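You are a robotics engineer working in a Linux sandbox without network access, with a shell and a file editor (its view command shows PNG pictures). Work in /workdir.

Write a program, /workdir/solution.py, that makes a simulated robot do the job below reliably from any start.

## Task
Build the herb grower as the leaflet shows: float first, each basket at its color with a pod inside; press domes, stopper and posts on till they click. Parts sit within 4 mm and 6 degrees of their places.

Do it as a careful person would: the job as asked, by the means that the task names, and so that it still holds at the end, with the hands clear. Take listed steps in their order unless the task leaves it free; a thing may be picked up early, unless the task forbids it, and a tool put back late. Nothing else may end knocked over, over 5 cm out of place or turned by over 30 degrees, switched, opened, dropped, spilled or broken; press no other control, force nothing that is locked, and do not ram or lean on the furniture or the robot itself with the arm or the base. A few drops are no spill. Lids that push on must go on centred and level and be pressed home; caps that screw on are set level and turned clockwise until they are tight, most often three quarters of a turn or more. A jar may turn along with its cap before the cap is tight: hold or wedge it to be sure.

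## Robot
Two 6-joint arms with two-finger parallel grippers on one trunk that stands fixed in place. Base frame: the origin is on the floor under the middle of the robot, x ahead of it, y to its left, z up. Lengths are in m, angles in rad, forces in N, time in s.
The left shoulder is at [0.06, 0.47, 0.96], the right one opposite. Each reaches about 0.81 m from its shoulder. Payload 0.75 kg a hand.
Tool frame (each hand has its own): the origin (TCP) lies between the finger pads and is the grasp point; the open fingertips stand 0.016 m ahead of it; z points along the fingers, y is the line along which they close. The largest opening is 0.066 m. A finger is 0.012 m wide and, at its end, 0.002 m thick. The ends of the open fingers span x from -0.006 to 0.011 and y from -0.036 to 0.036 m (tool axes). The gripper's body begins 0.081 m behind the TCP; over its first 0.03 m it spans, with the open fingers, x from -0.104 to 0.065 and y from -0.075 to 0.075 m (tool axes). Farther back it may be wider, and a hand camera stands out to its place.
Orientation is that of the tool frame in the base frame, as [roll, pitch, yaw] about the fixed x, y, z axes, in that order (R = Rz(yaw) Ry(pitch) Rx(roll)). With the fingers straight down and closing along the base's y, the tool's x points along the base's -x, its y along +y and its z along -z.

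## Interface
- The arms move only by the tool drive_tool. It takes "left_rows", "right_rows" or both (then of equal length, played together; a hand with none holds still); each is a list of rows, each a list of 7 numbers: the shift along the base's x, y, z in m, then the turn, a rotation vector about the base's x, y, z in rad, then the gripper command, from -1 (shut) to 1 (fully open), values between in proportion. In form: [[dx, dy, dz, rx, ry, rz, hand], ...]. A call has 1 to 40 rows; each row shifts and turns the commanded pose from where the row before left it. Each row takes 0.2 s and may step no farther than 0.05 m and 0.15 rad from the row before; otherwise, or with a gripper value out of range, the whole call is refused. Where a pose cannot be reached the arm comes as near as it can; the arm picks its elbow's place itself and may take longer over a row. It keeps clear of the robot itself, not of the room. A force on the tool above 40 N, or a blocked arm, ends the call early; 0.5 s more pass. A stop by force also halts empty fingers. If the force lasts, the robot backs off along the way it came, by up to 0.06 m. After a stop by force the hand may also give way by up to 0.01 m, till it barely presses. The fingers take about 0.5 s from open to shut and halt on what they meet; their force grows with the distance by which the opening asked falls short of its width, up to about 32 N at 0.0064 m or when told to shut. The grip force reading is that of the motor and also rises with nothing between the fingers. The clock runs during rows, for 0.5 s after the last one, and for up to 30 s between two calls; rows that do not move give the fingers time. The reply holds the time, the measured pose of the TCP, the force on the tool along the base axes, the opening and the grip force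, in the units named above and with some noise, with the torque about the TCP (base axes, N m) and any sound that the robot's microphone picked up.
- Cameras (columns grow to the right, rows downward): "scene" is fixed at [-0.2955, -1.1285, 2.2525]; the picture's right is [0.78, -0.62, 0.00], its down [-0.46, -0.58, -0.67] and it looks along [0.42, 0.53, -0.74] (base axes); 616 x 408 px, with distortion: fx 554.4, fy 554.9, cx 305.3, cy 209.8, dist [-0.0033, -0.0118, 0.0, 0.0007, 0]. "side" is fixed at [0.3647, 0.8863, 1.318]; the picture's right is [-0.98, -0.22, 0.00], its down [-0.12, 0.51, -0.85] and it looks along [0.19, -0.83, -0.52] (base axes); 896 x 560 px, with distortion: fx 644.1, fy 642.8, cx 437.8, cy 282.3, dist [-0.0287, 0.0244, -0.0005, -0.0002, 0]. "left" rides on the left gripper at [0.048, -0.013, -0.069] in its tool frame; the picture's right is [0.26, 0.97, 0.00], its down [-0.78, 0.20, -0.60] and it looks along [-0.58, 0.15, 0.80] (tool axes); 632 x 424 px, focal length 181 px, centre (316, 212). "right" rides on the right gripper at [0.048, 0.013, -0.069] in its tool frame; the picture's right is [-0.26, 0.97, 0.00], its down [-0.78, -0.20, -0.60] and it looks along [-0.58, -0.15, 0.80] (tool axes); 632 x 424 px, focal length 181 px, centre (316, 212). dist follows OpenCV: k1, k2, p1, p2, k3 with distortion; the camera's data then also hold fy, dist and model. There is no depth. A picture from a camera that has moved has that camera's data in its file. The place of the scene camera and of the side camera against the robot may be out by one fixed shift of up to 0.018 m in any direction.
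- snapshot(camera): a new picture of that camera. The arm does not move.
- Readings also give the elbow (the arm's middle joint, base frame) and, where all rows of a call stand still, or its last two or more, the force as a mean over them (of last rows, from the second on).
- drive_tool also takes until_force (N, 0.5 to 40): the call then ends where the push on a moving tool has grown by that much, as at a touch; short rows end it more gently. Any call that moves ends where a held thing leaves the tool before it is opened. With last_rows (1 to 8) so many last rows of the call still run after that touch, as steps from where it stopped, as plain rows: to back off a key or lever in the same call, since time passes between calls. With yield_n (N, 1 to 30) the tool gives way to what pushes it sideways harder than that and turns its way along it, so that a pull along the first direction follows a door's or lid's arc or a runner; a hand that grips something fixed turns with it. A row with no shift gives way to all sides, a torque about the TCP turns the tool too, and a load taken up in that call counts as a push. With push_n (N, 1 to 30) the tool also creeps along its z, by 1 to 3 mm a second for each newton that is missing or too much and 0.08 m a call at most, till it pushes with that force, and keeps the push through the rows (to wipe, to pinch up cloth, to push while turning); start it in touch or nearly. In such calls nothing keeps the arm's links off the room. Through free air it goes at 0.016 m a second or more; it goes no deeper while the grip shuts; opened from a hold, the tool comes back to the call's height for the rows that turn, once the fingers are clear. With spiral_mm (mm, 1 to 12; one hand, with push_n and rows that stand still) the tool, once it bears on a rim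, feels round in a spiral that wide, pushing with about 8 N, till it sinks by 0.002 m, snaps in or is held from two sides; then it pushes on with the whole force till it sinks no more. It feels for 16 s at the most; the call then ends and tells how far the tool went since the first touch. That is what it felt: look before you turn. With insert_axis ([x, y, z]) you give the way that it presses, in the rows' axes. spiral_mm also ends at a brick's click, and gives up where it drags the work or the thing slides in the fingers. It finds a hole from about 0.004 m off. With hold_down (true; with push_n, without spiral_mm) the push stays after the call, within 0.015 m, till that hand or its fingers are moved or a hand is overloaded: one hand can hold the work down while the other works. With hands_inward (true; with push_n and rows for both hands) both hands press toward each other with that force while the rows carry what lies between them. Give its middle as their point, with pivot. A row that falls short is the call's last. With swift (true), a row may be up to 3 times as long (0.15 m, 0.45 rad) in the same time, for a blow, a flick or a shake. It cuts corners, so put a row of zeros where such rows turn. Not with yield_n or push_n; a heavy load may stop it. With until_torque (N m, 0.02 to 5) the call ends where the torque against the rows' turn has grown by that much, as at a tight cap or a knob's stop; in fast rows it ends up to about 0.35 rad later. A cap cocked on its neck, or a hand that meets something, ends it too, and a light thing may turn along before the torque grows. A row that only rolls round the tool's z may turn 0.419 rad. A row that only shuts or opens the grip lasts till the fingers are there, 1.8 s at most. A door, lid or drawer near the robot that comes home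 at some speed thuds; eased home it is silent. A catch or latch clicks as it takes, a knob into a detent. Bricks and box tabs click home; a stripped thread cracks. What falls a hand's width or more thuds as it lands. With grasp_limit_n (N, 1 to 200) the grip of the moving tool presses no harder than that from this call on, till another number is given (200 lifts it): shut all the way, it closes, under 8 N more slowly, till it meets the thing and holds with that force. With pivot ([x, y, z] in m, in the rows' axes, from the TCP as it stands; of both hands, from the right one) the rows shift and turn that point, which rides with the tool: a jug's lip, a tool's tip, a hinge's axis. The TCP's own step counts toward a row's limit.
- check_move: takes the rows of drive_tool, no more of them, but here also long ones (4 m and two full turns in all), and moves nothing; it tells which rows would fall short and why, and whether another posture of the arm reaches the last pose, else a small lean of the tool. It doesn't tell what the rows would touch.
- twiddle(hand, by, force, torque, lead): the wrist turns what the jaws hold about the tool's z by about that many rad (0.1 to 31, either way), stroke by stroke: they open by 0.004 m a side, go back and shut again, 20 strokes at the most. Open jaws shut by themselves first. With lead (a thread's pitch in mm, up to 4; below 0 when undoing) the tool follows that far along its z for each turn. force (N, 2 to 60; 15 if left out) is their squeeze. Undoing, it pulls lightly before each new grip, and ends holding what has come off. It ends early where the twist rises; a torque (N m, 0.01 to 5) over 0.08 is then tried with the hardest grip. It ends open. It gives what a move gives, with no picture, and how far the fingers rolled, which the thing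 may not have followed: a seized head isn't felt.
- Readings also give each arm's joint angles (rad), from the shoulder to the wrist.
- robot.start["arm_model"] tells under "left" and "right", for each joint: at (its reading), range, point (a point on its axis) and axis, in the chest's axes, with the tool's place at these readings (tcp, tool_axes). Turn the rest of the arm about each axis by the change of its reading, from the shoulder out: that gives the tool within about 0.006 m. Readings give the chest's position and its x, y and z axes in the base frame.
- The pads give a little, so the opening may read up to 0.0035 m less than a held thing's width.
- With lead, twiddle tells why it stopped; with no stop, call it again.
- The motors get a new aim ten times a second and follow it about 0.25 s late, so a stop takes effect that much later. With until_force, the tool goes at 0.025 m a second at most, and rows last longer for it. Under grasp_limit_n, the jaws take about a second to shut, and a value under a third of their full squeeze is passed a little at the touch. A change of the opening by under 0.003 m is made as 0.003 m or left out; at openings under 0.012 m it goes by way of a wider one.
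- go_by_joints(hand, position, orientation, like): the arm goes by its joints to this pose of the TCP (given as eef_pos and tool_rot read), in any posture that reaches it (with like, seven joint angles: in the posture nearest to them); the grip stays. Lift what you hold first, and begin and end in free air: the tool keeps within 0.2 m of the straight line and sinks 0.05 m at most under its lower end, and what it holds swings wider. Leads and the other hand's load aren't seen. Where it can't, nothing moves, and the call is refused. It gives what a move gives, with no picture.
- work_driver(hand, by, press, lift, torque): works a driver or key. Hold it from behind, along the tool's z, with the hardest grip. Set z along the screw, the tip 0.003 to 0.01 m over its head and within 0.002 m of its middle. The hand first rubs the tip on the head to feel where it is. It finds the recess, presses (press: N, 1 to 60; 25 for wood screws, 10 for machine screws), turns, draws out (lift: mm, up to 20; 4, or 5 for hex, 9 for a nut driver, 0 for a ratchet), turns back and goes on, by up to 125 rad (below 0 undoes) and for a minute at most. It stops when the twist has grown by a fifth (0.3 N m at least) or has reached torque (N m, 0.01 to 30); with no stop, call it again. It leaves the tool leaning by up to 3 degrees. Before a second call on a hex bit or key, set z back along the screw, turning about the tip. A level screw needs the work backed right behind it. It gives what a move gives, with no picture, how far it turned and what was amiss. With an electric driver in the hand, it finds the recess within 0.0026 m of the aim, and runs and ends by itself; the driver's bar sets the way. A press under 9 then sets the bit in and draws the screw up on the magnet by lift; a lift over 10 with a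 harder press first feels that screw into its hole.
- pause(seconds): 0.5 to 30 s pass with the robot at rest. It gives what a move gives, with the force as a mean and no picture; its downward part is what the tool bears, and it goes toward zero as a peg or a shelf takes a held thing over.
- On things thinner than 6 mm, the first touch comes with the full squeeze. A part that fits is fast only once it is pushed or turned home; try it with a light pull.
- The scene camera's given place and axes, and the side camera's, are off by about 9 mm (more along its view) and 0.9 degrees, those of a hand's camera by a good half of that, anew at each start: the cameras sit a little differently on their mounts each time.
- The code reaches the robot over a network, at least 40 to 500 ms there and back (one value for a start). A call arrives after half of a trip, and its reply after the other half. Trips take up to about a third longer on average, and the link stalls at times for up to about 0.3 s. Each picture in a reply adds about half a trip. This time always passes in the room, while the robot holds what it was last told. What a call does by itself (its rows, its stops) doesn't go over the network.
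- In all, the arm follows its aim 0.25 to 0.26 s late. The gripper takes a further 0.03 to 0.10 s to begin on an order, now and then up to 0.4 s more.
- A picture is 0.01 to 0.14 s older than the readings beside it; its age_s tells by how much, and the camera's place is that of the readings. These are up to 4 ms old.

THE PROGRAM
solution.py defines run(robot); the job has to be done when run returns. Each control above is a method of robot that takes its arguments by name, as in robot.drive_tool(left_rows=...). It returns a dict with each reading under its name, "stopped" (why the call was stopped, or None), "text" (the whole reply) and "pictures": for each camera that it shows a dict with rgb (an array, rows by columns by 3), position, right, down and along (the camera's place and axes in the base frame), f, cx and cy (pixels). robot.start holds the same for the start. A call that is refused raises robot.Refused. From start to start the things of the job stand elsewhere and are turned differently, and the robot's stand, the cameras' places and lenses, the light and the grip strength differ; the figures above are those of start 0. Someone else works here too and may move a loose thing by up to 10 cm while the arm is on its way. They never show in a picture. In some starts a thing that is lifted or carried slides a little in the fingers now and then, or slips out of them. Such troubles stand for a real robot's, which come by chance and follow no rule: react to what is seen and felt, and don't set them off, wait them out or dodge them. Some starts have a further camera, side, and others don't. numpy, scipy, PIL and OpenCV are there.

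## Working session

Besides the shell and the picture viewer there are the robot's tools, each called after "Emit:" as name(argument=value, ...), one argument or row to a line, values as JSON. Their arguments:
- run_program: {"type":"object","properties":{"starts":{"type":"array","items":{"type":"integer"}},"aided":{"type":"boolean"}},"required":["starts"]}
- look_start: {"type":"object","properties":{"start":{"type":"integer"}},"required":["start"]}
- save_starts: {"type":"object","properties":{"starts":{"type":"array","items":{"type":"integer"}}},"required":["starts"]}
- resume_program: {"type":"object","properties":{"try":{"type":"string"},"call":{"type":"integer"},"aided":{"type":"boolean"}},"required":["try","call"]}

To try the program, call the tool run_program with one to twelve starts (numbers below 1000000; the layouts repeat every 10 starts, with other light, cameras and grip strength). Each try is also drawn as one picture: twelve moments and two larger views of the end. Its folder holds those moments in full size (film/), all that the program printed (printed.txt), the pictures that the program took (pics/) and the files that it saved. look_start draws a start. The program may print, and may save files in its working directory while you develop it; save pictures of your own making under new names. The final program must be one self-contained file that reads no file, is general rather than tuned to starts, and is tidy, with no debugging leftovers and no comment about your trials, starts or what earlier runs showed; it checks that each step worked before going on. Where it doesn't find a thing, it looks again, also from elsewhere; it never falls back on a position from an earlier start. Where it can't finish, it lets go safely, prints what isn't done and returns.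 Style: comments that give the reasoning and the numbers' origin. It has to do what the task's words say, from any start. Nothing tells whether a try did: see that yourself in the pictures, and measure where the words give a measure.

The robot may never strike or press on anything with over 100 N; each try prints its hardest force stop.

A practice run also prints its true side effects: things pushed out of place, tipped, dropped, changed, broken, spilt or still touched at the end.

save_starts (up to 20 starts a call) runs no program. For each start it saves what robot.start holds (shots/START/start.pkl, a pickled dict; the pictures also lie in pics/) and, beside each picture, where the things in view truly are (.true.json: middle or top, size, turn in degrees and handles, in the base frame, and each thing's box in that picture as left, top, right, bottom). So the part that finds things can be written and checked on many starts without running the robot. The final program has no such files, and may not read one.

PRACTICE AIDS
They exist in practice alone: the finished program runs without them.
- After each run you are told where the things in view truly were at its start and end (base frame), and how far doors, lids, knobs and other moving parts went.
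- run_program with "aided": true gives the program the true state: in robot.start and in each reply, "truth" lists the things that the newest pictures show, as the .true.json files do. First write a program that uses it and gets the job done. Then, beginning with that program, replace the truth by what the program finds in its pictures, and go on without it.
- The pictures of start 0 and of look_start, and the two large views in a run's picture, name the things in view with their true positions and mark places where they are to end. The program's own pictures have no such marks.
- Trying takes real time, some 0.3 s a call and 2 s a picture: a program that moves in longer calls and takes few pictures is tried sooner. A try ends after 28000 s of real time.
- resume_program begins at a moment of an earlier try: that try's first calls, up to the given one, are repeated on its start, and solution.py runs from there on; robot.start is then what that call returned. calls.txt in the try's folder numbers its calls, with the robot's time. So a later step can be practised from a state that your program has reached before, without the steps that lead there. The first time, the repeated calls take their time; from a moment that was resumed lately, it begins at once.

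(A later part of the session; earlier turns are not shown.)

```bash
cd /workdir && cat src/a_head.py src/b_arm.py
```

```text
"""Builds the herb grower: float, deck, baskets, pods, domes, stopper, posts and lamp bar.

Lengths are in metres and angles in radians; a pose is a 4 x 4 matrix in the base frame.
"""
import functools
import itertools
import re

import cv2
import numpy as np
from scipy.ndimage import map_coordinates
from scipy.sparse import coo_matrix
from scipy.sparse.csgraph import connected_components
from scipy.spatial import ConvexHull
from scipy.spatial.transform import Rotation

MM = 1e-3
DEG = np.pi / 180
UP = np.array([0.0, 0.0, 1.0])


class Trouble(Exception):
    """A step that did not work; the caller looks again and tries once more."""


# ---------------------------------------------------------------- geometry

def turn(axis, angle):
    """Rotation matrices about axis 0, 1 or 2, for an angle or an array of angles."""
    angle = np.asarray(angle, float)
    i, j = (axis + 1) % 3, (axis + 2) % 3
    R = np.zeros(angle.shape + (3, 3))
    R[..., axis, axis] = 1
    R[..., i, i] = R[..., j, j] = np.cos(angle)
    R[..., j, i] = np.sin(angle)
    R[..., i, j] = -R[..., j, i]
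    return R


def pose(position=(0, 0, 0), R=np.eye(3)):
    position, R = np.asarray(position, float), np.asarray(R, float)
    T = np.zeros(np.broadcast_shapes(position.shape[:-1], R.shape[:-2]) + (4, 4))
    T[..., :3, :3], T[..., :3, 3], T[..., 3, 3] = R, position, 1
    return T


def inverse(T):
    R = np.swapaxes(T[..., :3, :3], -1, -2)
    return pose(-(R @ T[..., :3, 3:])[..., 0], R)


def carry(T, points):
    """Points of a frame (n x 3) in the axes that its pose, or each of its poses, is given in."""
    return np.asarray(points, float) @ np.swapaxes(T[..., :3, :3], -1, -2) + T[..., None, :3, 3]


def place(T, point):
    return T[..., :3, :3] @ np.asarray(point, float) + T[..., :3, 3]


def shifted(T, shift):
    return pose(T[..., :3, 3] + shift, T[..., :3, :3])


def spin(vector):
    return Rotation.from_rotvec(vector).as_matrix()


def spin_of(R):
    return Rotation.from_matrix(R).as_rotvec()


def nudged(T, step):
    """The pose shifted by step[:3] and turned about its own origin by step[3:]."""
    return pose(T[..., :3, 3] + step[..., :3], spin(step[..., 3:]) @ T[..., :3, :3])


def gap(A, B):
    """The step that takes pose A to pose B."""
    R = B[..., :3, :3] @ np.swapaxes(A[..., :3, :3], -1, -2)
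    return np.concatenate([B[..., :3, 3] - A[..., :3, 3], spin_of(R)], -1)


def norm(v):
    return np.linalg.norm(v, axis=-1)


def unit(v):
    return v / np.maximum(norm(v), 1e-12)[..., None]


def heading_of(T):
    return np.arctan2(T[1, 0], T[0, 0])


def lean_of(T):
    """Angle between a frame's z and the vertical."""
    return np.arccos(np.clip(T[2, 2], -1, 1))


def tool_axes(heading, tilt):
    """Fingers down, closing level, with the camera looking toward the heading. A positive tilt
    swings the fingers forward, which lowers the camera and lengthens the reach."""
    return turn(2, heading) @ turn(1, np.pi - np.asarray(tilt))




# ---------------------------------------------------------------- the arms

# Link lengths as in robot.start["arm_model"]: upper arm (with its sideways kink), forearm, hand.
UPPER_ARM = np.array([0.0595, 0.0, 0.300])
FOREARM, HAND = 0.300, 0.1997
# The model's joint ranges less a margin. The elbow stays bent and the wrist kinked, because a
# straight one turns a millimetre of command into a large swing of the joints.
JOINT_RANGE = np.array([[-2.0, 2.0], [-1.7, 1.222], [0.50, 2.9], [-1.5, 1.5], [0.22, 2.12], [-2.97, 2.97]])
# The joints are position servos with dry friction. Their stiffness is in N m/rad; the rest is from
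# moving them to and fro in free air: the lead (rad) by which a command must run ahead before a joint
# follows, and how that lead and the joint's sag grow with each N m of the arm's own weight.
STIFFNESS = np.array([43.0, 200.0, 230.0, 10.4, 37.0, 10.4])
LEAD = np.array([2.6, 4.3, 7.7, 2.2, 2.8, 3.0]) * 1e-3
LEAD_PER_TORQUE = np.array([0, 1.25, 0, 0, 0, 0]) * 1e-3
SAG_PER_TORQUE = np.array([0, 2.6, 2.0, 7.0, 5.0, 0]) * 1e-3
FULL_OPENING = 0.066


class Arm:
    """One arm. All poses and joint angles that pass in and out of this class are the true ones,
    that is the readings corrected by the calibration."""

    def __init__(self, robot, name):
        self.robot, self.name = robot, name
        self.side = s = 1 if name == "left" else -1
        self.stated_shoulder = np.add(robot.start["arm_model"][name]["point"][1], robot.start["chest position"])
        self.stated_mount = pose([0.04775, -0.01266 * s, -0.06938], Rotation.from_matrix(np.transpose(
            [[0.2561 * s, 0.9666, 0], [-0.7761, 0.2056 * s, -0.5962], [-0.5763, 0.1528 * s, 0.8028]])).as_matrix())
        self.errors = np.zeros(15)              # what the calibration finds; see ARM_ERRORS
        self.picture, self.camera_shifts = robot.start["pictures"][name], []
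        self.white = None                       # what its camera makes of white
        self.grip = 1.0
        # The thing in the hand; its pose in the tool frame, by the latest picture and as it was
        # taken; the move that took it.
        self.held, self.hold, self.first_hold, self.took = None, None, None, None
        self.clicks = 0                         # how many have been heard
        self.take_reading(robot.start)
        self.lose_command()

    # -- kinematics

    @property
    def shoulder(self):
        return self.stated_shoulder + self.errors[12:]

    def links(self, q):
        """Tool pose, and a point on and the direction of each joint's axis."""
        q = np.asarray(q, float)
        s = -self.side              # the left arm is the right one's mirror image
        waist = turn(2, s * q[..., 0])
        upper = waist @ turn(1, q[..., 1])
        fore = upper @ turn(1, q[..., 2])
        rolled = fore @ turn(2, s * q[..., 3])
        hand = rolled @ turn(1, q[..., 4]) @ turn(2, s * q[..., 5])
        elbow = self.shoulder + upper @ UPPER_ARM
        wrist = elbow + FOREARM * fore[..., 2]
        shoulder = np.broadcast_to(self.shoulder, wrist.shape)
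        points = np.stack([shoulder, shoulder, elbow, wrist, wrist, wrist], -2)
        axes = np.stack([s * waist[..., 2], waist[..., 1], waist[..., 1],
                         s * fore[..., 2], rolled[..., 1], s * hand[..., 2]], -2)
        return pose(wrist + HAND * hand[..., 2], hand), points, axes

    def fk(self, q):
        return self.links(q)[0]

    def ik(self, T):
        """Joint angles for tool poses, elbow up; beyond reach the elbow comes out straight."""
        s = -self.side
        wrist = T[..., :3, 3] - HAND * T[..., :3, 2] - self.shoulder
        upper, kink = norm(UPPER_ARM), np.arctan2(UPPER_ARM[0], UPPER_ARM[2])
        bend = np.arccos(np.clip(((wrist ** 2).sum(-1) - upper ** 2 - FOREARM ** 2) / (2 * upper * FOREARM), -1, 1))
        azimuth = np.arctan2(wrist[..., 1], wrist[..., 0])
        lift = (np.arctan2(norm(wrist[..., :2]), wrist[..., 2])
                - np.arctan2(FOREARM * np.sin(bend), upper + FOREARM * np.cos(bend)))
        M = np.swapaxes(turn(2, azimuth) @ turn(1, lift + bend), -1, -2) @ T[..., :3, :3]
        return np.stack([s * azimuth, lift - kink, bend + kink, s * np.arctan2(M[..., 1, 2], M[..., 0, 2]),
                         np.arccos(np.clip(M[..., 2, 2], -1, 1)), s * np.arctan2(M[..., 2, 1], -M[..., 2, 0])], -1)

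    def slack(self, q):
        """How far joint angles stay inside their ranges; below 0 they are out of reach."""
        read = q - self.errors[:6]
        return np.minimum(read - JOINT_RANGE[:, 0], JOINT_RANGE[:, 1] - read).min(-1)

    def camera_at(self, read, errors):
        """The hand camera's pose at these joint readings if the arm had these errors."""
        T = self.fk(read + errors[..., :6]) @ nudged(self.stated_mount, errors[..., 6:12])
        return shifted(T, errors[..., 12:] - self.errors[12:])

    def give(self, q, force, at=(0, 0, 0)):
        """How far the joints yield to a force on a point of the tool frame."""
        T, points, axes = self.links(q)
        return (np.cross(place(T, at)[..., None, :] - points, force[..., None, :]) * axes).sum(-1) / STIFFNESS

    def rest(self, q):
        """How far beyond its command each joint comes to rest, and by how much more or less through friction."""
        T, points, axes = self.links(q)
        elbow, wrist = points[..., 2, :], points[..., 3, :]
        torque = 0
        for joint, middle, weight in ((1, (self.shoulder + elbow) / 2, 7.8), (2, (elbow + wrist) / 2, 7.8),
                                      (5, place(T, [0, 0, -0.11]), 8.8)):
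            moment = (np.cross(middle[..., None, :] - points, -weight * UP) * axes).sum(-1)
            torque = torque + moment * (np.arange(6) <= joint)
        load = self.give(q, -self.held.shape.weight * UP) if self.held else 0
        return SAG_PER_TORQUE * torque + load, LEAD + LEAD_PER_TORQUE * np.abs(torque)

    # -- readings

    def take_reading(self, reply):
        self.reply = reply
        # The position reading is finer than the joints', the joints' turn finer than the angles'.
        joints = np.delete(reply[self.name + "_joint angles"], 2)
        self.read = self.ik(pose(reply[self.name + "_eef_pos"] + self.errors[12:], self.fk(joints)[:3, :3]))
        self.opening = reply[self.name + "_grip_width"]
        if self.held:
            self.held.pose = self.tool @ self.hold

    @property
    def q(self):
        return self.read + self.errors[:6]

    @property
    def tool(self):
        return self.fk(self.q)

    @property
    def tcp(self):
        return self.tool[:3, 3]

    def listen(self, reply):
        self.clicks += bool(re.search("heard:.*(snap|click)", reply["text"]))
        return reply

    def look(self):
        self.picture = picture = self.listen(self.robot.snapshot(camera=self.name))["pictures"][self.name]
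        axes = Rotation.from_matrix(np.transpose([picture["right"], picture["down"], picture["along"]])).as_matrix()
        stated = pose(picture["position"], axes) @ inverse(self.stated_mount)
        # The camera's stated place is the freshest reading there is, but for a fixed shift.
        self.camera_shifts.append(stated[:3, 3] - self.reply[self.name + "_eef_pos"])
        return View(self, picture, self.ik(shifted(stated, self.errors[12:] - np.median(self.camera_shifts, 0))))

    def imagine(self, T):
        """The view from another tool pose, to tell what it would show; its pixels mean nothing."""
        return View(self, self.picture, self.ik(T) - self.errors[:6])

    # -- commands

    def lose_command(self):
        """Rows count from the robot's last command, which it does not tell. At first and after a
        stop it is only known to be near the tool; the next moves show where."""
        self.command = self.read - self.rest(self.read)[0]
        self.command_variance = 20.0            # in units of one move's own scatter, squared
        self.drag = np.zeros(6)                 # which way each joint was last pulled, -1 to 1

    def send(self, commands, grip=None, **options):
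        """Plays joint commands, one a row, with a new grip from the second row on. Returns the text
        of what ended the call early, if anything."""
        poses = [self.fk(self.command)]
        for T in self.fk(commands):
            last = poses[-1]
            step = gap(last, T)
            pieces = int(max(norm(step[:3]) / 0.048, norm(step[3:]) / 0.145)) + 1
            poses += [nudged(last, step * k / pieces) for k in range(1, pieces + 1)]
        poses = np.array(poses)
        rows = np.c_[gap(poses[:-1], poses[1:]).round(7), np.full(len(poses) - 1, self.grip)]
        if grip is not None:
            rows[1:, 6] = self.grip = grip
        self.command = commands[-1]
        for part in np.array_split(rows, (len(rows) + 39) // 40):
            reply = self.listen(self.robot.drive_tool(**{self.name + "_rows": part.tolist()}, **options))
            self.take_reading(reply)
            if reply["stopped"] or "out of reach" in reply["text"]:
                self.lose_command()
                return reply["stopped"] or "out of reach"
        return None

    def paced(self, start, path, pace):
        """A path cut into rows of pace metres, easing in and out."""
        path = np.vstack([start, path])
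        steps = gap(self.fk(path[:-1]), self.fk(path[1:]))
        length = np.r_[0, np.cumsum(np.maximum(norm(steps[:, :3]), 0.33 * norm(steps[:, 3:])) + 1e-9)]
        marks = [0.0]
        while marks[-1] < length[-1]:
            done = marks[-1]
            marks.append(done + min(pace, 5 * MM + 1.2 * done, 2 * MM + 0.55 * (length[-1] - done)))
        return np.transpose([np.interp(marks[1:], length, angles) for angles in path.T])

    def follow(self, *paths, pace=0.03, free=True, push=0):
        """Runs along paths of joint angles, each joint's command leading by its friction. In free air
        the place where the arm comes to rest corrects the idea of where the command lies. push adds
        to the commands, to press."""
        rows = self.q[None]
        for path in paths:
            rows = np.vstack([rows, self.paced(rows[-1], path, pace)])
        rows = rows - self.errors[:6]
        # A joint turns round only for more than 1 mrad, which is about the noise of its reading.
        drags, turning = [], rows[0]
        for row in rows[1:]:
            moved = (np.abs(row - turning) > 1e-3) | ((row - turning) * self.drag > 0) & (np.abs(self.drag) == 1)
            self.drag = np.where(moved, np.sign(row - turning), self.drag)
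            turning = np.where(moved, row, turning)
            drags.append(self.drag)
        sag, lead = self.rest(rows[1:])
        commands = rows[1:] - sag + lead * np.array(drags) + push
        start = self.read
        stop = self.send(np.vstack([commands, commands[-1]]))
        if free and not stop:
            # Only a joint that did move tells where its command is; one that stuck only bounds it.
            miss = self.read - rows[-1]
            slid = ((self.read - start) * self.drag > 1.5e-3) | (miss * self.drag < 0)
            beyond = miss - np.clip(miss, lead[-1] * (self.drag - 1), lead[-1] * (self.drag + 1))
            gain = self.command_variance / (self.command_variance + 1)
            self.command = self.command + gain * np.where(slid, miss, beyond)
            self.command_variance = gain + 0.04
        return stop

    def line(self, target, start=None):
        """Joint angles along the straight way to a tool pose."""
        start = self.tool if start is None else start
        step = gap(start, target)
        count = int(max(norm(step[:3]) / 0.005, norm(step[3:]) / 0.03)) + 1
        return self.ik(nudged(start, step * np.linspace(0, 1, count + 1)[1:, None]))

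    def swing(self, q, start=None):
        """Joint angles along the way that turns each joint evenly."""
        start = self.q if start is None else start
        return np.linspace(start, q, int(np.abs(q - start).max() / 0.025) + 2)[1:]

    def settle(self, target, within=1.0 * MM, tries=3):
        """Corrects the last millimetres to a pose in free air. Each move scatters by 0.7 mm."""
        for _ in range(tries):
            miss = gap(self.tool, target)
            if norm(miss[:2]) < within and abs(miss[2]) < 2 * within and norm(miss[3:]) < 12 * within:
                break
            self.follow(self.line(target), pace=0.008)

    def press(self, over, force, at):
        """Bears down with a force, at a point of the tool frame, keeping over a pose. The joints'
        commands run ahead by just what that force bends them, so that nothing pushes sideways."""
        target = shifted(over, (self.tcp[2] - over[2, 3] - 1.5 * MM) * UP)
        return self.follow(self.line(target), pace=1 * MM, free=False, push=self.give(self.q, -force * UP, at))

    def ease(self, grip=None, **options):
        """Takes the joints' commands back to where friction alone holds the arm still."""
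        self.drag = np.zeros(6)
        return self.send(np.tile(self.read - self.rest(self.read)[0], (4, 1)), grip, **options)

    def set_opening(self, width):
        self.ease(float(np.clip(2 * width / FULL_OPENING - 1, -1, 1)))

    def shut(self, force):
        self.ease(-1.0, grasp_limit_n=force)
```

```bash
cd /workdir && cat src/f_room.py src/g_plan.py
```

```text
# ---------------------------------------------------------------- moving among things

TABLE = 0.74                # the worktop's nominal height; it is measured again after the survey
HEADINGS = np.arange(-180, 180, 15) * DEG


def hand_spheres(opening, side):
    """The hand as spheres in the tool frame (rows of x, y, z and radius), from its outline in pictures."""
    rows = []
    for z in (15, 12, 8, 3, -3, -10, -19, -30, -44, -61):
        radius = np.interp(z, (-72, -40, 16), (12, 9.5, 1))
        back, front = np.interp(z, (-40, 16), (-23, -1.5)), np.interp(z, (-40, 16), (28, 6.5))
        rows += [(x, y * (opening / MM / 2 + radius), z, radius)
                 for x in np.linspace(back + radius, front - radius, 3) for y in (1, -1)]
    rows += [(x, y * (opening / MM / 2 + 24), z, 13) for x in (-4, 12) for y in (1, -1) for z in (-49, -66)]
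    rows += [(x, y, -85, 14) for x in (-10, 13) for y in range(-63, 64, 21)]            # the fingers' rail
    rows += [(52, -13 * side, -80, 18), (35, -13 * side, -100, 20)]                     # camera
    rows += [(x, y, -115, 24) for x in (-102, -80, -50) for y in (-8, 8)]               # bracket
    rows += [(-15, 0, z, 32) for z in (-120, -150, -180, -205)]                         # motor and wrist
    return np.array(rows) * MM


class Room:
    """What stands on the table, and the ways round it."""

    def __init__(self):
        self.table = TABLE
        self.things = []
        self.work = []          # the trough and what is mounted on it

    def move_work(self, before, after):
        for thing in self.work:
            thing.pose = after @ inverse(before) @ thing.pose

    def distance(self, points, without=(), table=True):
        """Distances from points to the nearest thing, good up to 5 cm."""
        flat = points.reshape(-1, 3)
        distance = flat[:, 2] - self.table if table else np.ones(len(flat))
        for thing in self.things:
            if thing not in without:
                near = norm(flat - thing.middle) < thing.shape.radius + 0.05
                if near.any():
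                    distance[near] = np.minimum(distance[near], thing.distance(flat[near], 0.05))
        return distance.reshape(points.shape[:-1])

    def clearance(self, arm, q, opening, without=(), loaded=False, table=True):
        """The least distance of the arm, and if loaded of what it holds, from all else."""
        T, joints, _ = arm.links(q)
        spheres = hand_spheres(opening, arm.side)
        if loaded and arm.held:
            spheres = np.vstack([spheres, np.c_[carry(arm.hold, arm.held.shape.skin), 0 * arm.held.shape.skin[:, 0]]])
        share = np.linspace(0, 1, 6)[:, None]
        forearm = joints[..., 2:3, :] * share + joints[..., 3:4, :] * (1 - share)
        points = np.concatenate([carry(T, spheres[:, :3]), forearm], -2)
        return (self.distance(points, [*without, arm.held], table) - np.r_[spheres[:, 3], [0.035] * 6]).min(-1)

    def way(self, arm, goal, opening):
        """Paths from where the arm is to joint angles: the shortest that keeps 15 mm from everything.
        Where it must, the hand rises, and draws in toward the shoulder to be able to."""
        def raised(q, height, inward):
            T = arm.fk(q)
            home = unit((arm.shoulder - T[:3, 3]) * [1, 1, 0])
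            options = arm.ik(shifted(T, max(0, height - T[2, 3]) * UP + home * (inward + np.arange(0, 0.2, 0.01))[:, None]))
            return options[np.argmax(arm.slack(options) > 0)]

        ends = self.clearance(arm, np.array([arm.q, goal]), opening, loaded=True)
        best, best_score = None, -np.inf
        for inward, height in itertools.product((0, 0.06, 0.14), self.table + np.arange(0, 0.38, 0.04)):
            up, down = raised(arm.q, height, inward), raised(goal, height, inward)
            paths = [arm.line(arm.fk(up)), arm.swing(down, up), arm.line(arm.fk(goal), arm.fk(down))]
            q = np.vstack(paths)
            if arm.slack(q).min() < min(0, arm.slack(arm.q)) - 0.03 or np.abs(np.diff(q, axis=0)).max() > 0.2:
                continue
            # Near its ends a way need not be freer than they are.
            tcp = arm.fk(q)[:, :3, 3]
            wanted = np.minimum(15 * MM, (ends - 1.5 * MM + 0.2 * norm(tcp[:, None] - tcp[[0, -1]])).min(1))
            spare = min(0, (self.clearance(arm, q, opening, loaded=True) - wanted).min())
            score = 100 * spare - norm(np.diff(tcp, axis=0)).sum()
            if score > best_score:
                best, best_score, best_spare = [path for path in paths if len(path) > 1] or paths[-1:], score, spare
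            if spare == 0:
                break
        if best is None or best_spare < -6 * MM:
            raise Trouble(f"there is no free way for the {arm.name} arm")
        return best

    def travel(self, arm, target):
        # Empty fingers take the opening last asked for as they set out.
        paths = self.way(arm, arm.ik(target), arm.opening if arm.held else (arm.grip + 1) / 2 * FULL_OPENING)
        stop = arm.follow(*paths, pace=0.03 if arm.held else 0.045)
        if stop:
            raise Trouble(f"the {arm.name} arm was stopped on its way ({stop})")

    def lookouts(self, arm, point, distance):
        """Tool poses that show a point in the clear top of the picture from about a distance."""
        heading, tilt, far = (a.ravel() for a in np.meshgrid(HEADINGS, np.arange(-15, 50, 15) * DEG, distance * np.array([1, 1.3])))
        R = tool_axes(heading, tilt)
        sight = R @ arm.stated_mount[:3, :3] @ unit(np.array([0, -0.62, 1]))
        T = pose(point - far[:, None] * sight - R @ arm.stated_mount[:3, 3], R)
        keep = arm.slack(arm.ik(T)) > 0.03
        keep[keep] = self.clearance(arm, arm.ik(T[keep]), arm.opening, loaded=True) > 0.025
        return T[keep], sight[keep], far[keep]

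    def in_sight(self, arm, T, thing):
        """The points of a thing's edges that a picture from a tool pose would show."""
        others = [other.at(T @ arm.hold) if other is arm.held else other for other in self.things]
        return arm.imagine(T).edges(thing, others)[0]

    def look_at(self, arm, thing, distance, earlier=()):
        """A picture that shows much of a thing, from a side that the earlier pictures did not show."""
        T, sight, far = self.lookouts(arm, thing.middle, distance)
        if not len(T):
            raise Trouble(f"the {arm.name} hand cannot look at the {thing.name}")
        score = -0.12 * np.abs(arm.ik(T) - arm.q).max(-1) - 3 * far - 0.3 * norm(sight[:, :2])
        if earlier:
            score += np.min([norm(sight - unit(thing.middle - view.eye)) + 0.15 * norm(T[:, :3, 0] - view.tool[:3, 0])
                             for view in earlier], axis=0)
        best = np.argsort(-score)[:30 if thing.shape.round else 90]
        shown = np.array([len(self.in_sight(arm, T[k], thing)) for k in best])
        self.travel(arm, T[best[np.argmax(score[best] + (1 if thing.shape.round else 3) * shown / (shown.max() + 1))]])
        return arm.look()


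# ---------------------------------------------------------------- planning

LIFT = 0.055                # a straight lift that frees any part from its rack, cup or socket
CARRY = 0.8                 # the cost of one more pick and place; a tilt of 40 degrees costs 1
SEAT_COUNTS = 2.5           # a tilt weighs more at the seat, where a millimetre matters


def strain(arm, T):
    """How awkward tool poses are for the arm, the lift from them included; infinite out of reach.
    With the elbow bent by less than 1 rad, the hand's height begins to scatter from call to call."""
    near = norm(T[..., :3, 3] - HAND * T[..., :3, 2] - arm.shoulder) < norm(UPPER_ARM) + FOREARM
    slack, elbow, q = np.zeros(near.shape), np.zeros(near.shape), arm.ik(T[near])
    slack[near], elbow[near] = np.minimum(arm.slack(q), arm.slack(arm.ik(shifted(T[near], LIFT * UP)))), q[:, 2]
    tilt = np.arccos(np.clip(-T[..., 2, 2], -1, 1))
    return np.where(slack > 0, (tilt / (40 * DEG)) ** 2 + 4 * np.maximum(0.15 - slack, 0) + 0.7 * np.maximum(1 - elbow, 0), np.inf)


def tool_poses(shape, poses, grasps):
    """The tool's pose for each pose of a thing, each grasp, and each turn that leaves the thing the same."""
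    turns = pose(R=turn(2, HEADINGS if shape.round else [0.0]))
    return np.asarray(poses)[:, None, None] @ (turns @ np.array([grasp.pose for grasp in grasps])[:, None])


class Move:
    """A pick or a placing: the arm, its grasp, the tool's pose, and the cost of the whole route."""

    def __init__(self, arm, grasp, tool, cost, last):
        self.arm, self.grasp, self.tool, self.cost, self.last = arm, grasp, tool, cost, last


class Planner:
    """Neither arm reaches everything, and a grasp that suits a lying part does not suit its seat. So a
    part may be set down on the way and taken anew, also by the other arm."""

    def __init__(self, room, arms):
        self.room, self.arms, self.chance = room, arms, np.random.default_rng(0)

    @property
    def trays(self):
        return [thing for thing in self.room.things if thing.shape in (SMALL_TRAY, LARGE_TRAY)]

    def on_table(self, points, margin):
        """The table is sure to be under the trays and between them."""
        sides = ConvexHull(np.vstack([carry(tray.pose, tray.shape.skin)[:, :2] for tray in self.trays])).equations
        return (points[..., :2] @ sides[:, :2].T + sides[:, 2]).max(-1) < -margin

    def rests(self, thing):
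        """Free, level places for a thing, standing and, unless it stands already, lying."""
        shape, room = thing.shape, self.room
        spots = grid((0.25, -0.6), (0.75, 0.6), room.table, 0.016).reshape(-1, 3)
        spots = spots[self.on_table(spots, 0.005)]
        ways = [] if shape is POST else [(0, 0, 1)]             # a post would topple off its pin
        if lean_of(thing.pose) > 30 * DEG or shape is POST:
            ways += [(lean, yaw, 9) for lean, _ in shape.rests[1:2] if lean < 2 for yaw in HEADINGS[::3]]
        if not shape.round:
            ways = [(0, yaw, 9) for yaw in HEADINGS[::2]]
        poses = []
        for lean, yaw, every in ways:
            skin = carry(shape.resting(0 * UP, lean, yaw), shape.skin[::len(shape.skin) // 40 + 1])
            foot = spots[::every, None] + (skin + 8 * MM * unit(skin * [1, 1, 0])) * [1, 1, 0]
            on_tray = np.any([tray.distance(foot + 4 * MM * UP) < 0 for tray in self.trays], axis=0)
            level = spots[::every] + 8 * MM * UP * on_tray[:, :1]
            raised = level[:, None] + np.maximum(skin, [-1, -1, 12 * MM])
            free = (on_tray.all(1) | ~on_tray.any(1)) & (room.distance(raised, [thing]).min(1) > 10 * MM)
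            poses += [shape.resting(spot, lean, yaw) for spot in level[free]]
        return poses

    def crowding(self, arm, T, opening, thing):
        """How near the open hand comes to other things at tool poses and on its way down to them.
        The fingertips are meant to end close above the support, so they need room only higher up."""
        heights, wanted = np.array([2, 6, 20, LIFT / MM]) * MM, np.array([1, 8, 12, 12]) * MM
        clearance = self.room.clearance(arm, arm.ik(shifted(T[:, None], heights[:, None] * UP)), opening, [thing])
        return np.where(clearance.min(1) > -2.5 * MM, 1.5 * np.maximum(1 - clearance / wanted, 0).max(1), np.inf)

    def next_move(self, thing, goal):
        """The first move of the cheapest route to the goal, or with no goal to any rest: the pick, or
        if the thing is in a hand, the placing."""
        holder = next((arm for arm in self.arms if arm.held is thing), None)
        grasps = thing.shape.grasps + ([Grasp(inverse(holder.hold), 0, holder.took.grasp.opening)] if holder else [])
        poses = [thing.pose, thing.pose if goal is None else goal] + self.rests(thing)
        tools = tool_poses(thing.shape, poses, grasps)
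        # Costs by place, arm, grasp and turn.
        costs = np.stack([strain(arm, tools) for arm in self.arms], 1) + np.array([grasp.cost for grasp in grasps])[:, None]
        costs[1] *= np.inf if goal is None else SEAT_COUNTS
        costs[0] += 0.4 * np.array([not thing.seen_by(arm) for arm in self.arms])[:, None, None]
        costs[np.isnan(costs)] = np.inf
        checked = np.zeros(costs.shape[:3], bool)
        if holder:
            own = self.arms.index(holder), -1
            placing = costs[(slice(None), *own)].copy()
            costs[0], costs[:, :, -1], checked[0] = np.inf, np.inf, True
            costs[(slice(None), *own)], costs[(0, *own)] = placing, 0
            costs[(1, *own)] += np.inf if thing.askew else 0
        # Telling what the hand would touch is slow, so it is done only along the best route so far.
        while True:
            route, total = cheapest(costs.min(-1) + 0.15 * ~checked, goal is None)
            if not route:
                raise Trouble(f"no arm can take the {thing.name} to its place")
            todo = [step for step in route if not checked[step]]
            if not todo:
                n, a, k = step = route[1 if holder else 0]
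                return Move(self.arms[a], grasps[k], tools[n, k, costs[step].argmin()], total, route[1][0] == 1)
            for n, a, k in todo:
                some = np.isfinite(costs[n, a, k])
                costs[n, a, k, some] += self.crowding(self.arms[a], tools[n, k, some], grasps[k].opening, thing)
                checked[n, a, k] = True

    def improvise(self, thing, arm):
        """A pick for a round thing that no usual grasp gets at, by a random search that narrows down on
        the best. The fingers may stand askew to its axis, since they square it as they close."""
        outward = np.arctan2(*(thing.middle - arm.shoulder)[1::-1]) / DEG
        # A height on the axis, where that lies in the tool frame, heading, tilt, roll, and the opening.
        low = np.array([5, -1, -6, 9, outward - 60, 0, -100, 20])
        high = np.array([thing.shape.height / MM - 4, 6, 6, 16, outward + 60, 65, 100, 66])
        x = self.chance.uniform(low, high, (20000, 8))
        for narrowing in 0.08 * 0.85 ** np.arange(14):
            x[:, 7] = np.round(x[:, 7] / 3) * 3
            R = tool_axes(x[:, 4] * DEG, x[:, 5] * DEG) @ turn(2, x[:, 6] * DEG)
            T = pose(carry(thing.pose, x[:, :1] * MM * UP) - (R @ x[:, 1:4, None])[..., 0] * MM, R)
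            skew, awkward = np.abs(R[:, :, 1] @ thing.pose[:3, 2]), strain(arm, T)
            room = np.full(len(x), -np.inf)
            for opening in np.unique(x[:, 7]):
                some = np.isfinite(awkward) & (skew < 0.45) & (x[:, 7] == opening)
                if some.any():
                    room[some] = np.min([self.room.clearance(arm, arm.ik(shifted(T[some], height * UP)), opening * MM)
                                         for height in (0.5 * MM, 20 * MM)], axis=0) / MM
            best = np.argsort(awkward + 3 * skew + 0.3 * x[:, 3] - np.minimum(room, 5))[:60]
            T, room, opening = T[best[0]], room[best[0]], x[best[0], 7] * MM
            x = np.vstack([x[best], np.repeat(x[best], 25, 0) + self.chance.normal(size=(1500, 8)) * (high - low) * narrowing])
            x = np.clip(x, low, high)
        say('improvise', thing.name, x[0].round(0), round(room, 1))  #dev
        return Move(arm, Grasp(inverse(thing.pose) @ T, None, opening), T, 10, False) if room > -2 else None

    def pick(self, thing, goal):
        try:
            return self.next_move(thing, goal)
        except Trouble:
            if not thing.shape.round:
                raise
        for arm in sorted(self.arms, key=lambda arm: norm(arm.shoulder - thing.middle)):
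            move = self.improvise(thing, arm)
            if move:
                return move
        raise Trouble(f"no hand can get at the {thing.name}")

    def pushing(self, thing):
        """The handiest way to press on a thing."""
        pushes = thing.shape.pushes
        tools = tool_poses(thing.shape, [thing.pose], pushes)[0]
        costs = np.array([strain(arm, tools) + 1.5 * norm(arm.tcp - thing.middle) for arm in self.arms])
        for arm, own in zip(self.arms, costs):
            some = np.isfinite(own)
            if some.any():
                own[some] += (self.crowding(arm, tools[some], pushes[0].opening, thing)
                              + 0.03 * np.abs(arm.ik(tools[some]) - arm.q).max(-1))
        a, k, n = np.unravel_index(costs.argmin(), costs.shape)
        if np.isinf(costs[a, k, n]):
            raise Trouble(f"no hand can press on the {thing.name}")
        return Move(self.arms[a], pushes[k], tools[k, n], costs[a, k, n], True)

    def better_place(self, trough, loads):
        """Where to drag the trough so that the long parts, which stay in one hand, reach it with little
        tilt (the small ones lie between these). Loads are such parts, each with its seat's pose in the
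        trough's frame. None if the trough stands well."""
        steps = np.array([(x, y, 0, 0, 0, yaw) for yaw in np.arange(-60, 61, 15) * DEG
                          for x, y, _ in grid((-0.16, -0.16), (0.161, 0.161), 0, 0.02).reshape(-1, 3)])
        effort = 15 * norm(steps[:, :3]) + 1.5 * np.abs(steps[:, 5])
        steps, effort = steps[np.argsort(effort)], np.sort(effort)
        # It needs room all along its way; overhanging the trays' line by 5 cm it still stands safely.
        foot = trough.shape.skin[trough.shape.skin[:, 2] < 5 * MM][::2]
        keep = self.on_table(carry(nudged(trough.pose, steps), foot[::4]), -0.05).all(1)
        for share in (1, 0.75, 0.5, 0.25):
            way = carry(nudged(trough.pose, share * steps[keep]), foot)
            keep[keep] = self.room.distance(way, self.room.work, table=False).min(1) > 0.012 * share
        keep[0] = True
        places, worst = nudged(trough.pose, steps[keep]), 0
        for thing, seat in loads:
            grasps = [grasp for grasp in thing.shape.grasps if grasp.pose[2, 2] < -0.45]
            tools = tool_poses(thing.shape, [thing.pose, *places @ seat], grasps)
            costs = [strain(arm, tools).min(-1) + [grasp.cost for grasp in grasps] for arm in self.arms]
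            worst = np.maximum(worst, np.min([(cost[0] + SEAT_COUNTS * cost[1:]).min(-1) for cost in costs], axis=0))
        best = np.argmin(worst + effort[keep])
        say('pull? worst', worst[0], worst[best], steps[keep][best] * [1000, 1000, 0, 0, 0, 1 / DEG])  #dev
        return places[best] if worst[0] > 3 and best > 0 else None

    def wall_pinch(self, trough, goal):
        """Where to take the trough to drag it to a goal. Pulled at r and moving by v it turns by
        (r x v) / k^2, where k is about 85 mm, the mean reach of its foot; that should be the turn wanted."""
        tools = tool_poses(TROUGH, [trough.pose, goal], TROUGH.grasps)[:, :, 0]
        step, k = gap(trough.pose, goal), 0.085
        astray = np.cross(tools[0, :, :3, 3] - trough.middle, step[:3])[:, 2] - k ** 2 * step[5]
        costs = np.array([strain(arm, tools).sum(0) for arm in self.arms]) + 30 * np.abs(astray) / np.hypot(norm(step[:3]), k * step[5])
        for arm, own in zip(self.arms, costs):
            own[np.abs(np.diff(arm.ik(tools), axis=0)).max((0, 2)) > 2] = np.inf        # the wrist would have to unwind
            some = np.isfinite(own)
            if some.any():
                own[some] += self.crowding(arm, tools[0, some], TROUGH.grasps[0].opening, trough)
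        a, g = np.unravel_index(costs.argmin(), costs.shape)
        if np.isinf(costs[a, g]):
            raise Trouble("no hand reaches the trough")
        say('pinch', self.arms[a].name, costs[a, g], astray[g] / k ** 2 / DEG, TROUGH.grasps[g].pose[:3, 3] * 1000)  #dev
        return Move(self.arms[a], TROUGH.grasps[g], tools[0, g], costs[a, g], False)


def cheapest(costs, anywhere):
    """The cheapest route from place 0 to place 1 (or anywhere else) with up to five picks, as the
    (place, arm, grasp) of each pick and placing, and its cost."""
    flat = costs.reshape(len(costs), -1)
    left = np.where((np.arange(len(flat)) == 1) | anywhere, 0, np.inf)
    for _ in range(5):
        left[0] = np.inf
        after = flat + left[:, None]
        before = flat + after.min(0) + CARRY
        left = np.minimum(left, before.min(1))
    route, n = [], 0
    while np.isfinite(left[0]) and left[n] > 0:
        hold = before[n].argmin()
        route += [(m, *np.unravel_index(hold, costs.shape[1:])) for m in (n, after[:, hold].argmin())]
        n = route[-1][0]
    return route, left[0]
```

```bash
cd /workdir && cat src/c_shape.py src/c_parts.py
```

```text
# ---------------------------------------------------------------- shapes (given in mm)

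def rounded(length, width, corner, x=0, y=0):
    """Outline of a rectangle with round corners."""
    angle = (np.linspace(0, 90, 7) + 90 * np.arange(4)[:, None]) * DEG
    middles = np.array([[1, 1], [-1, 1], [-1, -1], [1, -1]]) * (np.array([length, width]) / 2 - corner) + [x, y]
    return (middles[:, None] + corner * np.stack([np.cos(angle), np.sin(angle)], -1)).reshape(-1, 2)


def circle(diameter, x=0, y=0):
    return rounded(diameter, diameter, diameter / 2, x, y)


def ring(outer, inner, foot, top):
    """Profile of a tube, from its diameters and heights."""
    return [(inner / 2, foot), (outer / 2, foot), (outer / 2, top), (inner / 2, top)]


def along_outline(outline, count=None):
    """Evenly spaced points on a closed outline, and its direction at each."""
    closed = np.vstack([outline, outline[:1]]).astype(float)
    length = np.r_[0, np.cumsum(norm(np.diff(closed, axis=0)) + 1e-9)]
    count = count or int(length[-1] / np.clip(length[-1] / 36, 2, 8))
    marks = (np.arange(count) + 0.5) * length[-1] / count
    side = np.searchsorted(length, marks) - 1
    return np.transpose([np.interp(marks, length, c) for c in closed.T]), unit(np.diff(closed, axis=0))[side]


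def lines_at(outline, height):
    """An outline as sharp edges: rows of a point (m) and the edge's direction there."""
    points, directions = along_outline(outline)
    return np.c_[points * MM, np.full(len(points), height * MM), directions, np.zeros(len(points))]


class Section:
    """Signed distances (m, below 0 inside) to a plane figure: an outline with holes."""

    def __init__(self, outlines):
        corners = np.vstack(outlines)
        self.cell = 0.25 if np.ptp(corners, axis=0).min() < 60 else 0.5
        self.low = corners.min(0) - 20
        self.size = ((corners.max(0) + 20 - self.low) / self.cell).astype(int)
        inside = np.zeros(self.size[::-1], np.uint8)
        cv2.fillPoly(inside, [np.int32(np.round((o - self.low) / self.cell)) for o in outlines], 1)
        self.table = self.cell * (cv2.distanceTransform(1 - inside, cv2.DIST_L2, 5) + 0.5 * inside
                                  - cv2.distanceTransform(inside, cv2.DIST_L2, 5))

    def __call__(self, u, v):
        u, v = (u / MM - self.low[0]) / self.cell + 0.5, (v / MM - self.low[1]) / self.cell + 0.5
        i, j = np.clip(u, 0, self.size[0] - 1), np.clip(v, 0, self.size[1] - 1)
        beyond = np.hypot(u - i, v - j)
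        return MM * (self.table[j.astype(int), i.astype(int)] + 0.7 * self.cell * beyond)


class Turned:
    """A profile of (radius, height), listed outward and up, turned about an upright axis."""

    def __init__(self, profile, x=0, y=0):
        profile = np.array(profile, float)
        self.axis = np.array([x, y, 0]) * MM
        self.section = Section([np.where(profile[:, :1] == 0, profile - [15, 0], profile)])
        sides = unit(np.roll(profile, -1, 0) - profile)
        sharp = ((sides * np.roll(sides, 1, 0)).sum(1) < 0.85) & (profile[:, 0] > 0)
        self.lines = np.vstack([lines_at(circle(2 * r, x, y), z) for r, z in profile[sharp]])
        points, directions = along_outline(profile, 60)
        self.walls = np.c_[points * MM, directions][(directions[:, 1] > 0.2) & (points[:, 0] > 0)]
        self.box = np.array([[-1, -1, 0], [1, 1, 0]]) * profile[:, 0].max() + [x, y, 0]
        self.box[:, 2] = profile[:, 1].min(), profile[:, 1].max()

    def distance(self, p):
        return self.section(np.hypot(p[..., 0] - self.axis[0], p[..., 1] - self.axis[1]), p[..., 2])

    def limbs(self, eye):
        """Where sight lines from the eye graze the round wall."""
        r, z, outward, upward = self.walls.T
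        x, y, height = eye - self.axis
        cosine = (r + outward / upward * (height - z)) / max(np.hypot(x, y), 1e-6)
        rows = []
        for side in (1, -1):
            angle = np.arctan2(y, x) + side * np.arccos(np.clip(cosine, -1, 1))
            c, s = np.cos(angle), np.sin(angle)
            points = np.c_[r * c, r * s, z] + self.axis
            rows.append(np.c_[points, unit(np.cross(np.c_[upward * c, upward * s, -outward], points - eye))])
        return np.vstack(rows)[np.tile(np.abs(cosine) < 1, 2)]


class Slab:
    """An outline with holes, raised between two heights."""

    def __init__(self, foot, top, *outlines):
        self.foot, self.top, self.section = foot * MM, top * MM, Section(outlines)
        self.lines = np.vstack([lines_at(outline, top) for outline in outlines] + [lines_at(outlines[0], foot)])
        self.box = np.array([[*outlines[0].min(0), foot], [*outlines[0].max(0), top]])

    def distance(self, p):
        flat, high = self.section(p[..., 0], p[..., 1]), np.maximum(p[..., 2] - self.top, self.foot - p[..., 2])
        return np.hypot(np.maximum(flat, 0), np.maximum(high, 0)) + np.minimum(np.maximum(flat, high), 0)

    def limbs(self, eye):
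        return np.zeros((0, 6))


# A fingertip, from its outline in pictures (mm): its middle in the tool frame, and half its width.
TIP, TIP_REACH = np.array([2.4, 0, 16]), 3.4


class Grasp:
    """The tool's pose in a thing's frame, the thing's width there, how far the fingers open beforehand,
    and how much the planner shuns it."""

    def __init__(self, T, width, opening, cost=0.0):
        self.pose, self.width, self.opening, self.cost = T, width, opening, cost


def pinch(point, heading, tilt, depth, width, play=11, cost=0.0):
    """A grasp whose fingertips go by a depth beyond a point of the thing."""
    R = tool_axes(heading * DEG, tilt * DEG)
    return Grasp(pose((point - R @ (TIP - depth * UP)) * MM, R), width * MM, (width + play) * MM, cost)


def round_grasps(low, width, *girths):
    """Grasps at all angles to a round thing's axis. From its top end the corners of the fingertips
    come down to the height low; at the edge of the reach they may also stop short.
    From its side or foot they take it at one of the girths, each a height and a diameter."""
    grasps = []
    for tilt, short in [(tilt, 0) for tilt in range(-60, 61, 10)] + [(35, 0), (45, 0), (45, 6), (50, 6), (55, 6)]:
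        across, along = abs(np.sin(tilt * DEG)), np.cos(tilt * DEG)
        height = low + (6 * along + TIP_REACH) * across
        grasps.append(pinch([0, 0, height], 0, tilt, 6 * across - short, width, cost=short / 8))
    return grasps + [pinch([0, 0, height], 0, side * tilt, 5, diameter, cost=0.2)
                     for height, diameter in girths for tilt in range(75, 151, 15) for side in (1, -1)]


def pushes_on(height, width=0):
    """Ways to press on a round thing at a height: the lower corner of the fingertips bears on its axis,
    or, with the fingers shut on a pin of that width, on the shoulder beside the pin."""
    return [Grasp(pose((height * UP - R @ (TIP + [np.clip(tilt / 3, -TIP_REACH, TIP_REACH), 0, 0])) * MM, R), width * MM, 3 * width * MM)
            for tilt in range(-40, 41, 5) for R in [tool_axes(0, tilt * DEG)]]


class Shape:
    """A part's solids and the lines printed on it. Its origin is the middle of its foot. rests lists
    the ways it may be found: by how many degrees it leans, and how high its support usually is."""

    def __init__(self, *solids, marks=(), hidden=(), clear=False, weight=0.1, rests=((0, 0),), grasps=(), pushes=(), squeeze=32):
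        self.solids, self.clear, self.weight = solids + tuple(hidden), clear, weight
        self.grasps, self.pushes, self.squeeze = list(grasps), list(pushes), squeeze
        self.shown, self.rests = solids, [(lean * DEG, height * MM) for lean, height in rests]
        self.round = len(solids) == 1 and isinstance(solids[0], Turned)
        self.lines = np.vstack([solid.lines for solid in solids] + list(marks))
        corners = np.vstack([solid.box for solid in self.solids]) * MM
        self.box = np.array([corners.min(0), corners.max(0)])
        self.middle, self.height = self.box.mean(0), self.box[1, 2]
        self.radius = norm(self.box[1] - self.middle)
        # Points all over it, some 8 mm apart, to tell what it would touch.
        points = np.vstack([self.lines[:, :3]] + [solid.limbs(np.array([*eye, 0]))[:, :3]
                                                   for solid in solids for eye in ((1, 0), (0, 1))])
        self.skin = points[np.unique(np.round(points / (8 * MM)), axis=0, return_index=True)[1]]

    def distance(self, points):
        return np.min([solid.distance(points) for solid in self.solids], axis=0)

    def edges(self, eye):
        return np.vstack([self.lines] + [solid.limbs(eye) for solid in self.shown])

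    def resting(self, spot, lean=0.0, yaw=0.0):
        """Its pose with its middle over a spot of a level surface, leaning toward the yaw."""
        R = turn(2, yaw) @ turn(1, lean)
        lowest = (self.lines[:, :3] @ turn(1, lean)[2]).min() if lean else 0
        return pose(spot - R @ self.middle * [1, 1, 0] - lowest * UP, R)


class Thing:
    def __init__(self, name, shape, paints=(), T=None):
        self.name, self.shape, self.paints, self.pose = name, shape, paints, T
        self.views = []         # close pictures of it where it is now
        self.clicked, self.presses = False, 0
        self.askew = False      # it may sit otherwise than believed, so it has to be set down and taken anew
        self.rested = False     # it has been set down on a level place
        self.doubts = 0         # how often a close look found it less clearly than usual

    def seen_by(self, arm):
        """The two arms disagree by a few millimetres, so each measures for itself what it handles."""
        return len(self.views) > 1 and self.views[0].arm is arm

    def at(self, T):
        return Thing(self.name, self.shape, self.paints, T)

    @property
    def middle(self):
        return place(self.pose, self.shape.middle)

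    def distance(self, points, beyond=0.02):
        """Signed distances of points from the thing; for those farther off, just a bound."""
        local = (points - self.pose[:3, 3]) @ self.pose[:3, :3]
        distance = np.maximum(self.shape.box[0] - local, local - self.shape.box[1]).max(-1)
        near = distance < beyond
        if near.any():
            distance[near] = self.shape.distance(local[near])
        return distance


# The kit and its two trays, as measured in close pictures. Weights are in N. Most feet have a
# 2 mm chamfer, so the lowest edge that shows lies that much above the support.
EAR_X, EAR_TOP, RIM, FLOOR, PLATE = 141, 50, 66, 6, 8
FLANGE, COLLAR, POST_PIN, POST_SHOULDER, PLUG = 43, 46, 18, 158, 8.5
STEM_HOLE, FILL_HOLE = (103, 22), (103, -22)
BASKET_HOLES = [(x, 8) for x in (-100, -48, 4, 56)]
LABELS = [(x, -34) for x, _ in BASKET_HOLES]
RACK_HOLES = [(x, -92) for x in (-114, -38, 38, 114)]
SOCKETS = [(-50, -105), (50, -105)]
TROUGH = Shape(Slab(2, RIM, rounded(260, 110, 11), rounded(249, 99, 6)),
               Turned(ring(35.5, 30, FLOOR, 40), *STEM_HOLE),
               *[Turned(ring(26.4, 10, 2, EAR_TOP), x) for x in (-EAR_X, EAR_X)],
               hidden=[Slab(0, FLOOR, rounded(256, 106, 9))],
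               grasps=[pinch([x, y, RIM - 10], heading + flip, tilt, 10, 5.5, 24)
                       for x, y, heading in [(x, y, 0) for x in range(-100, 101, 25) for y in (-52.2, 52.2)]
                       + [(x, y, 90) for x in (-127.2, 127.2) for y in (-27, 27)]
                       for flip in (0, 180) for tilt in range(-40, 41, 10)])
# The deck is wider than the hand, so a finger goes into each of two neighbouring holes.
DECK = Shape(Slab(2, PLATE, rounded(260, 110, 11), circle(10.5, *STEM_HOLE), circle(23, *FILL_HOLE),
                  *[circle(34, *hole) for hole in BASKET_HOLES]),
             marks=[lines_at(rounded(45.5, 25.5, 0.1, *label), PLATE) for label in LABELS], weight=1.2, rests=[(0, 20)],
             grasps=[pinch([x + 26, y, 4], heading, tilt, 11, 18.5, 19, ((x + 26) / 80) ** 2)
                     for x, y in BASKET_HOLES[:3] for heading in (-90, 90) for tilt in range(-40, 41, 10)])
LAMP = Shape(Slab(2, 14, rounded(310, 40, 11), circle(9.6, -EAR_X), circle(9.6, EAR_X)), weight=1.2, rests=[(0, 20)],
             grasps=[pinch([x, 0, 7], heading, tilt, 10, 40, 16, (x / 22) ** 2)
                     for x in range(-40, 41, 10) for heading in (0, 180) for tilt in range(-40, 41, 10)])
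BASKET = Shape(Turned([(0, 0), (11.1, 0.7), (15.6, FLANGE), (21.4, FLANGE), (21.4, COLLAR), (17.4, COLLAR), (17.4, 58),
                       (14.2, 58), (13.3, FLANGE), (9, 3), (0, 3)]), rests=[(0, 8), (76, 2), (180, 2)],
               grasps=round_grasps(COLLAR + 2.5, 34.8, (FLANGE + 1.5, 42.8), (12, 26)), squeeze=12)
POD = Shape(Turned([(0, 0), (6.5, 0), (8.4, 2), (12.4, 46.5), (0, 47)]), marks=[lines_at(circle(6), 47.5)],
            rests=[(0, 6), (85, 4), (180, 4)], grasps=round_grasps(35, 24.5, (38, 24.5), (14, 20)), squeeze=6)
DOME = Shape(Turned([(0, 0), (20.1, 0)] + [(20.2 * np.cos(a), 13 + 20.2 * np.sin(a)) for a in np.arange(0, 90, 10) * DEG]
                    + [(0, 33.2)]), marks=[lines_at(circle(35.2), 0)], clear=True, rests=[(0, 6), (180, 4)],
             grasps=round_grasps(3, 40.2), pushes=pushes_on(32), squeeze=12)
FLOAT = Shape(Turned([(0, 0), (11.5, 0), (13.5, 2), (13.5, 20.5), (3.7, 22.5), (3.7, 84), (0, 84)]), rests=[(0, 6), (90, 2)],
              grasps=round_grasps(66, 7.4, (45, 7.4), (11, 27)), squeeze=15)
STOPPER = Shape(Turned([(0, 0), (9.8, 0), (11.7, 2), (11.7, PLUG), (14.7, PLUG), (14.7, 21), (0, 22)]),
                rests=[(0, 4), (90, 2), (180, 4)], grasps=round_grasps(PLUG + 2, 29.4, (14, 29.4)), pushes=pushes_on(21.5))
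POST = Shape(Turned([(0, 0), (4.3, 0), (4.3, POST_PIN), (7.4, POST_PIN), (7.4, POST_SHOULDER), (4.2, POST_SHOULDER),
                     (4.2, 172.5), (2.5, 174.5), (0, 174.5)]), weight=0.5, rests=[(0, 6), (90, 2)],
             grasps=round_grasps(110, 14.8, (100, 14.8)), pushes=pushes_on(POST_SHOULDER + 2.5, 8.4))
LEAFLET = Shape(Slab(-2, 0, rounded(306, 422, 0.1, 153)))       # it stands at 61 degrees
SMALL_TRAY = Shape(Slab(0, 8, rounded(330, 250, 14)),
                   Slab(50, 54, rounded(310, 52, 0.1, 0, -92), *[circle(34, *hole) for hole in RACK_HOLES]),
                   *[Turned(ring(32, 21, 8, 22), x, -22) for x, _ in RACK_HOLES],
                   hidden=[Slab(8, 50, rounded(6, 52, 0.1, x, -92)) for x in (-152, 152)])
LARGE_TRAY = Shape(Slab(0, 8, rounded(330, 250, 14)), *[Turned(ring(23, 11, 8, 25.5), *socket) for socket in SOCKETS],
                   hidden=[Slab(8, 20, rounded(8, 180, 0.1, x, 20)) for x in (-107, 107)])
```

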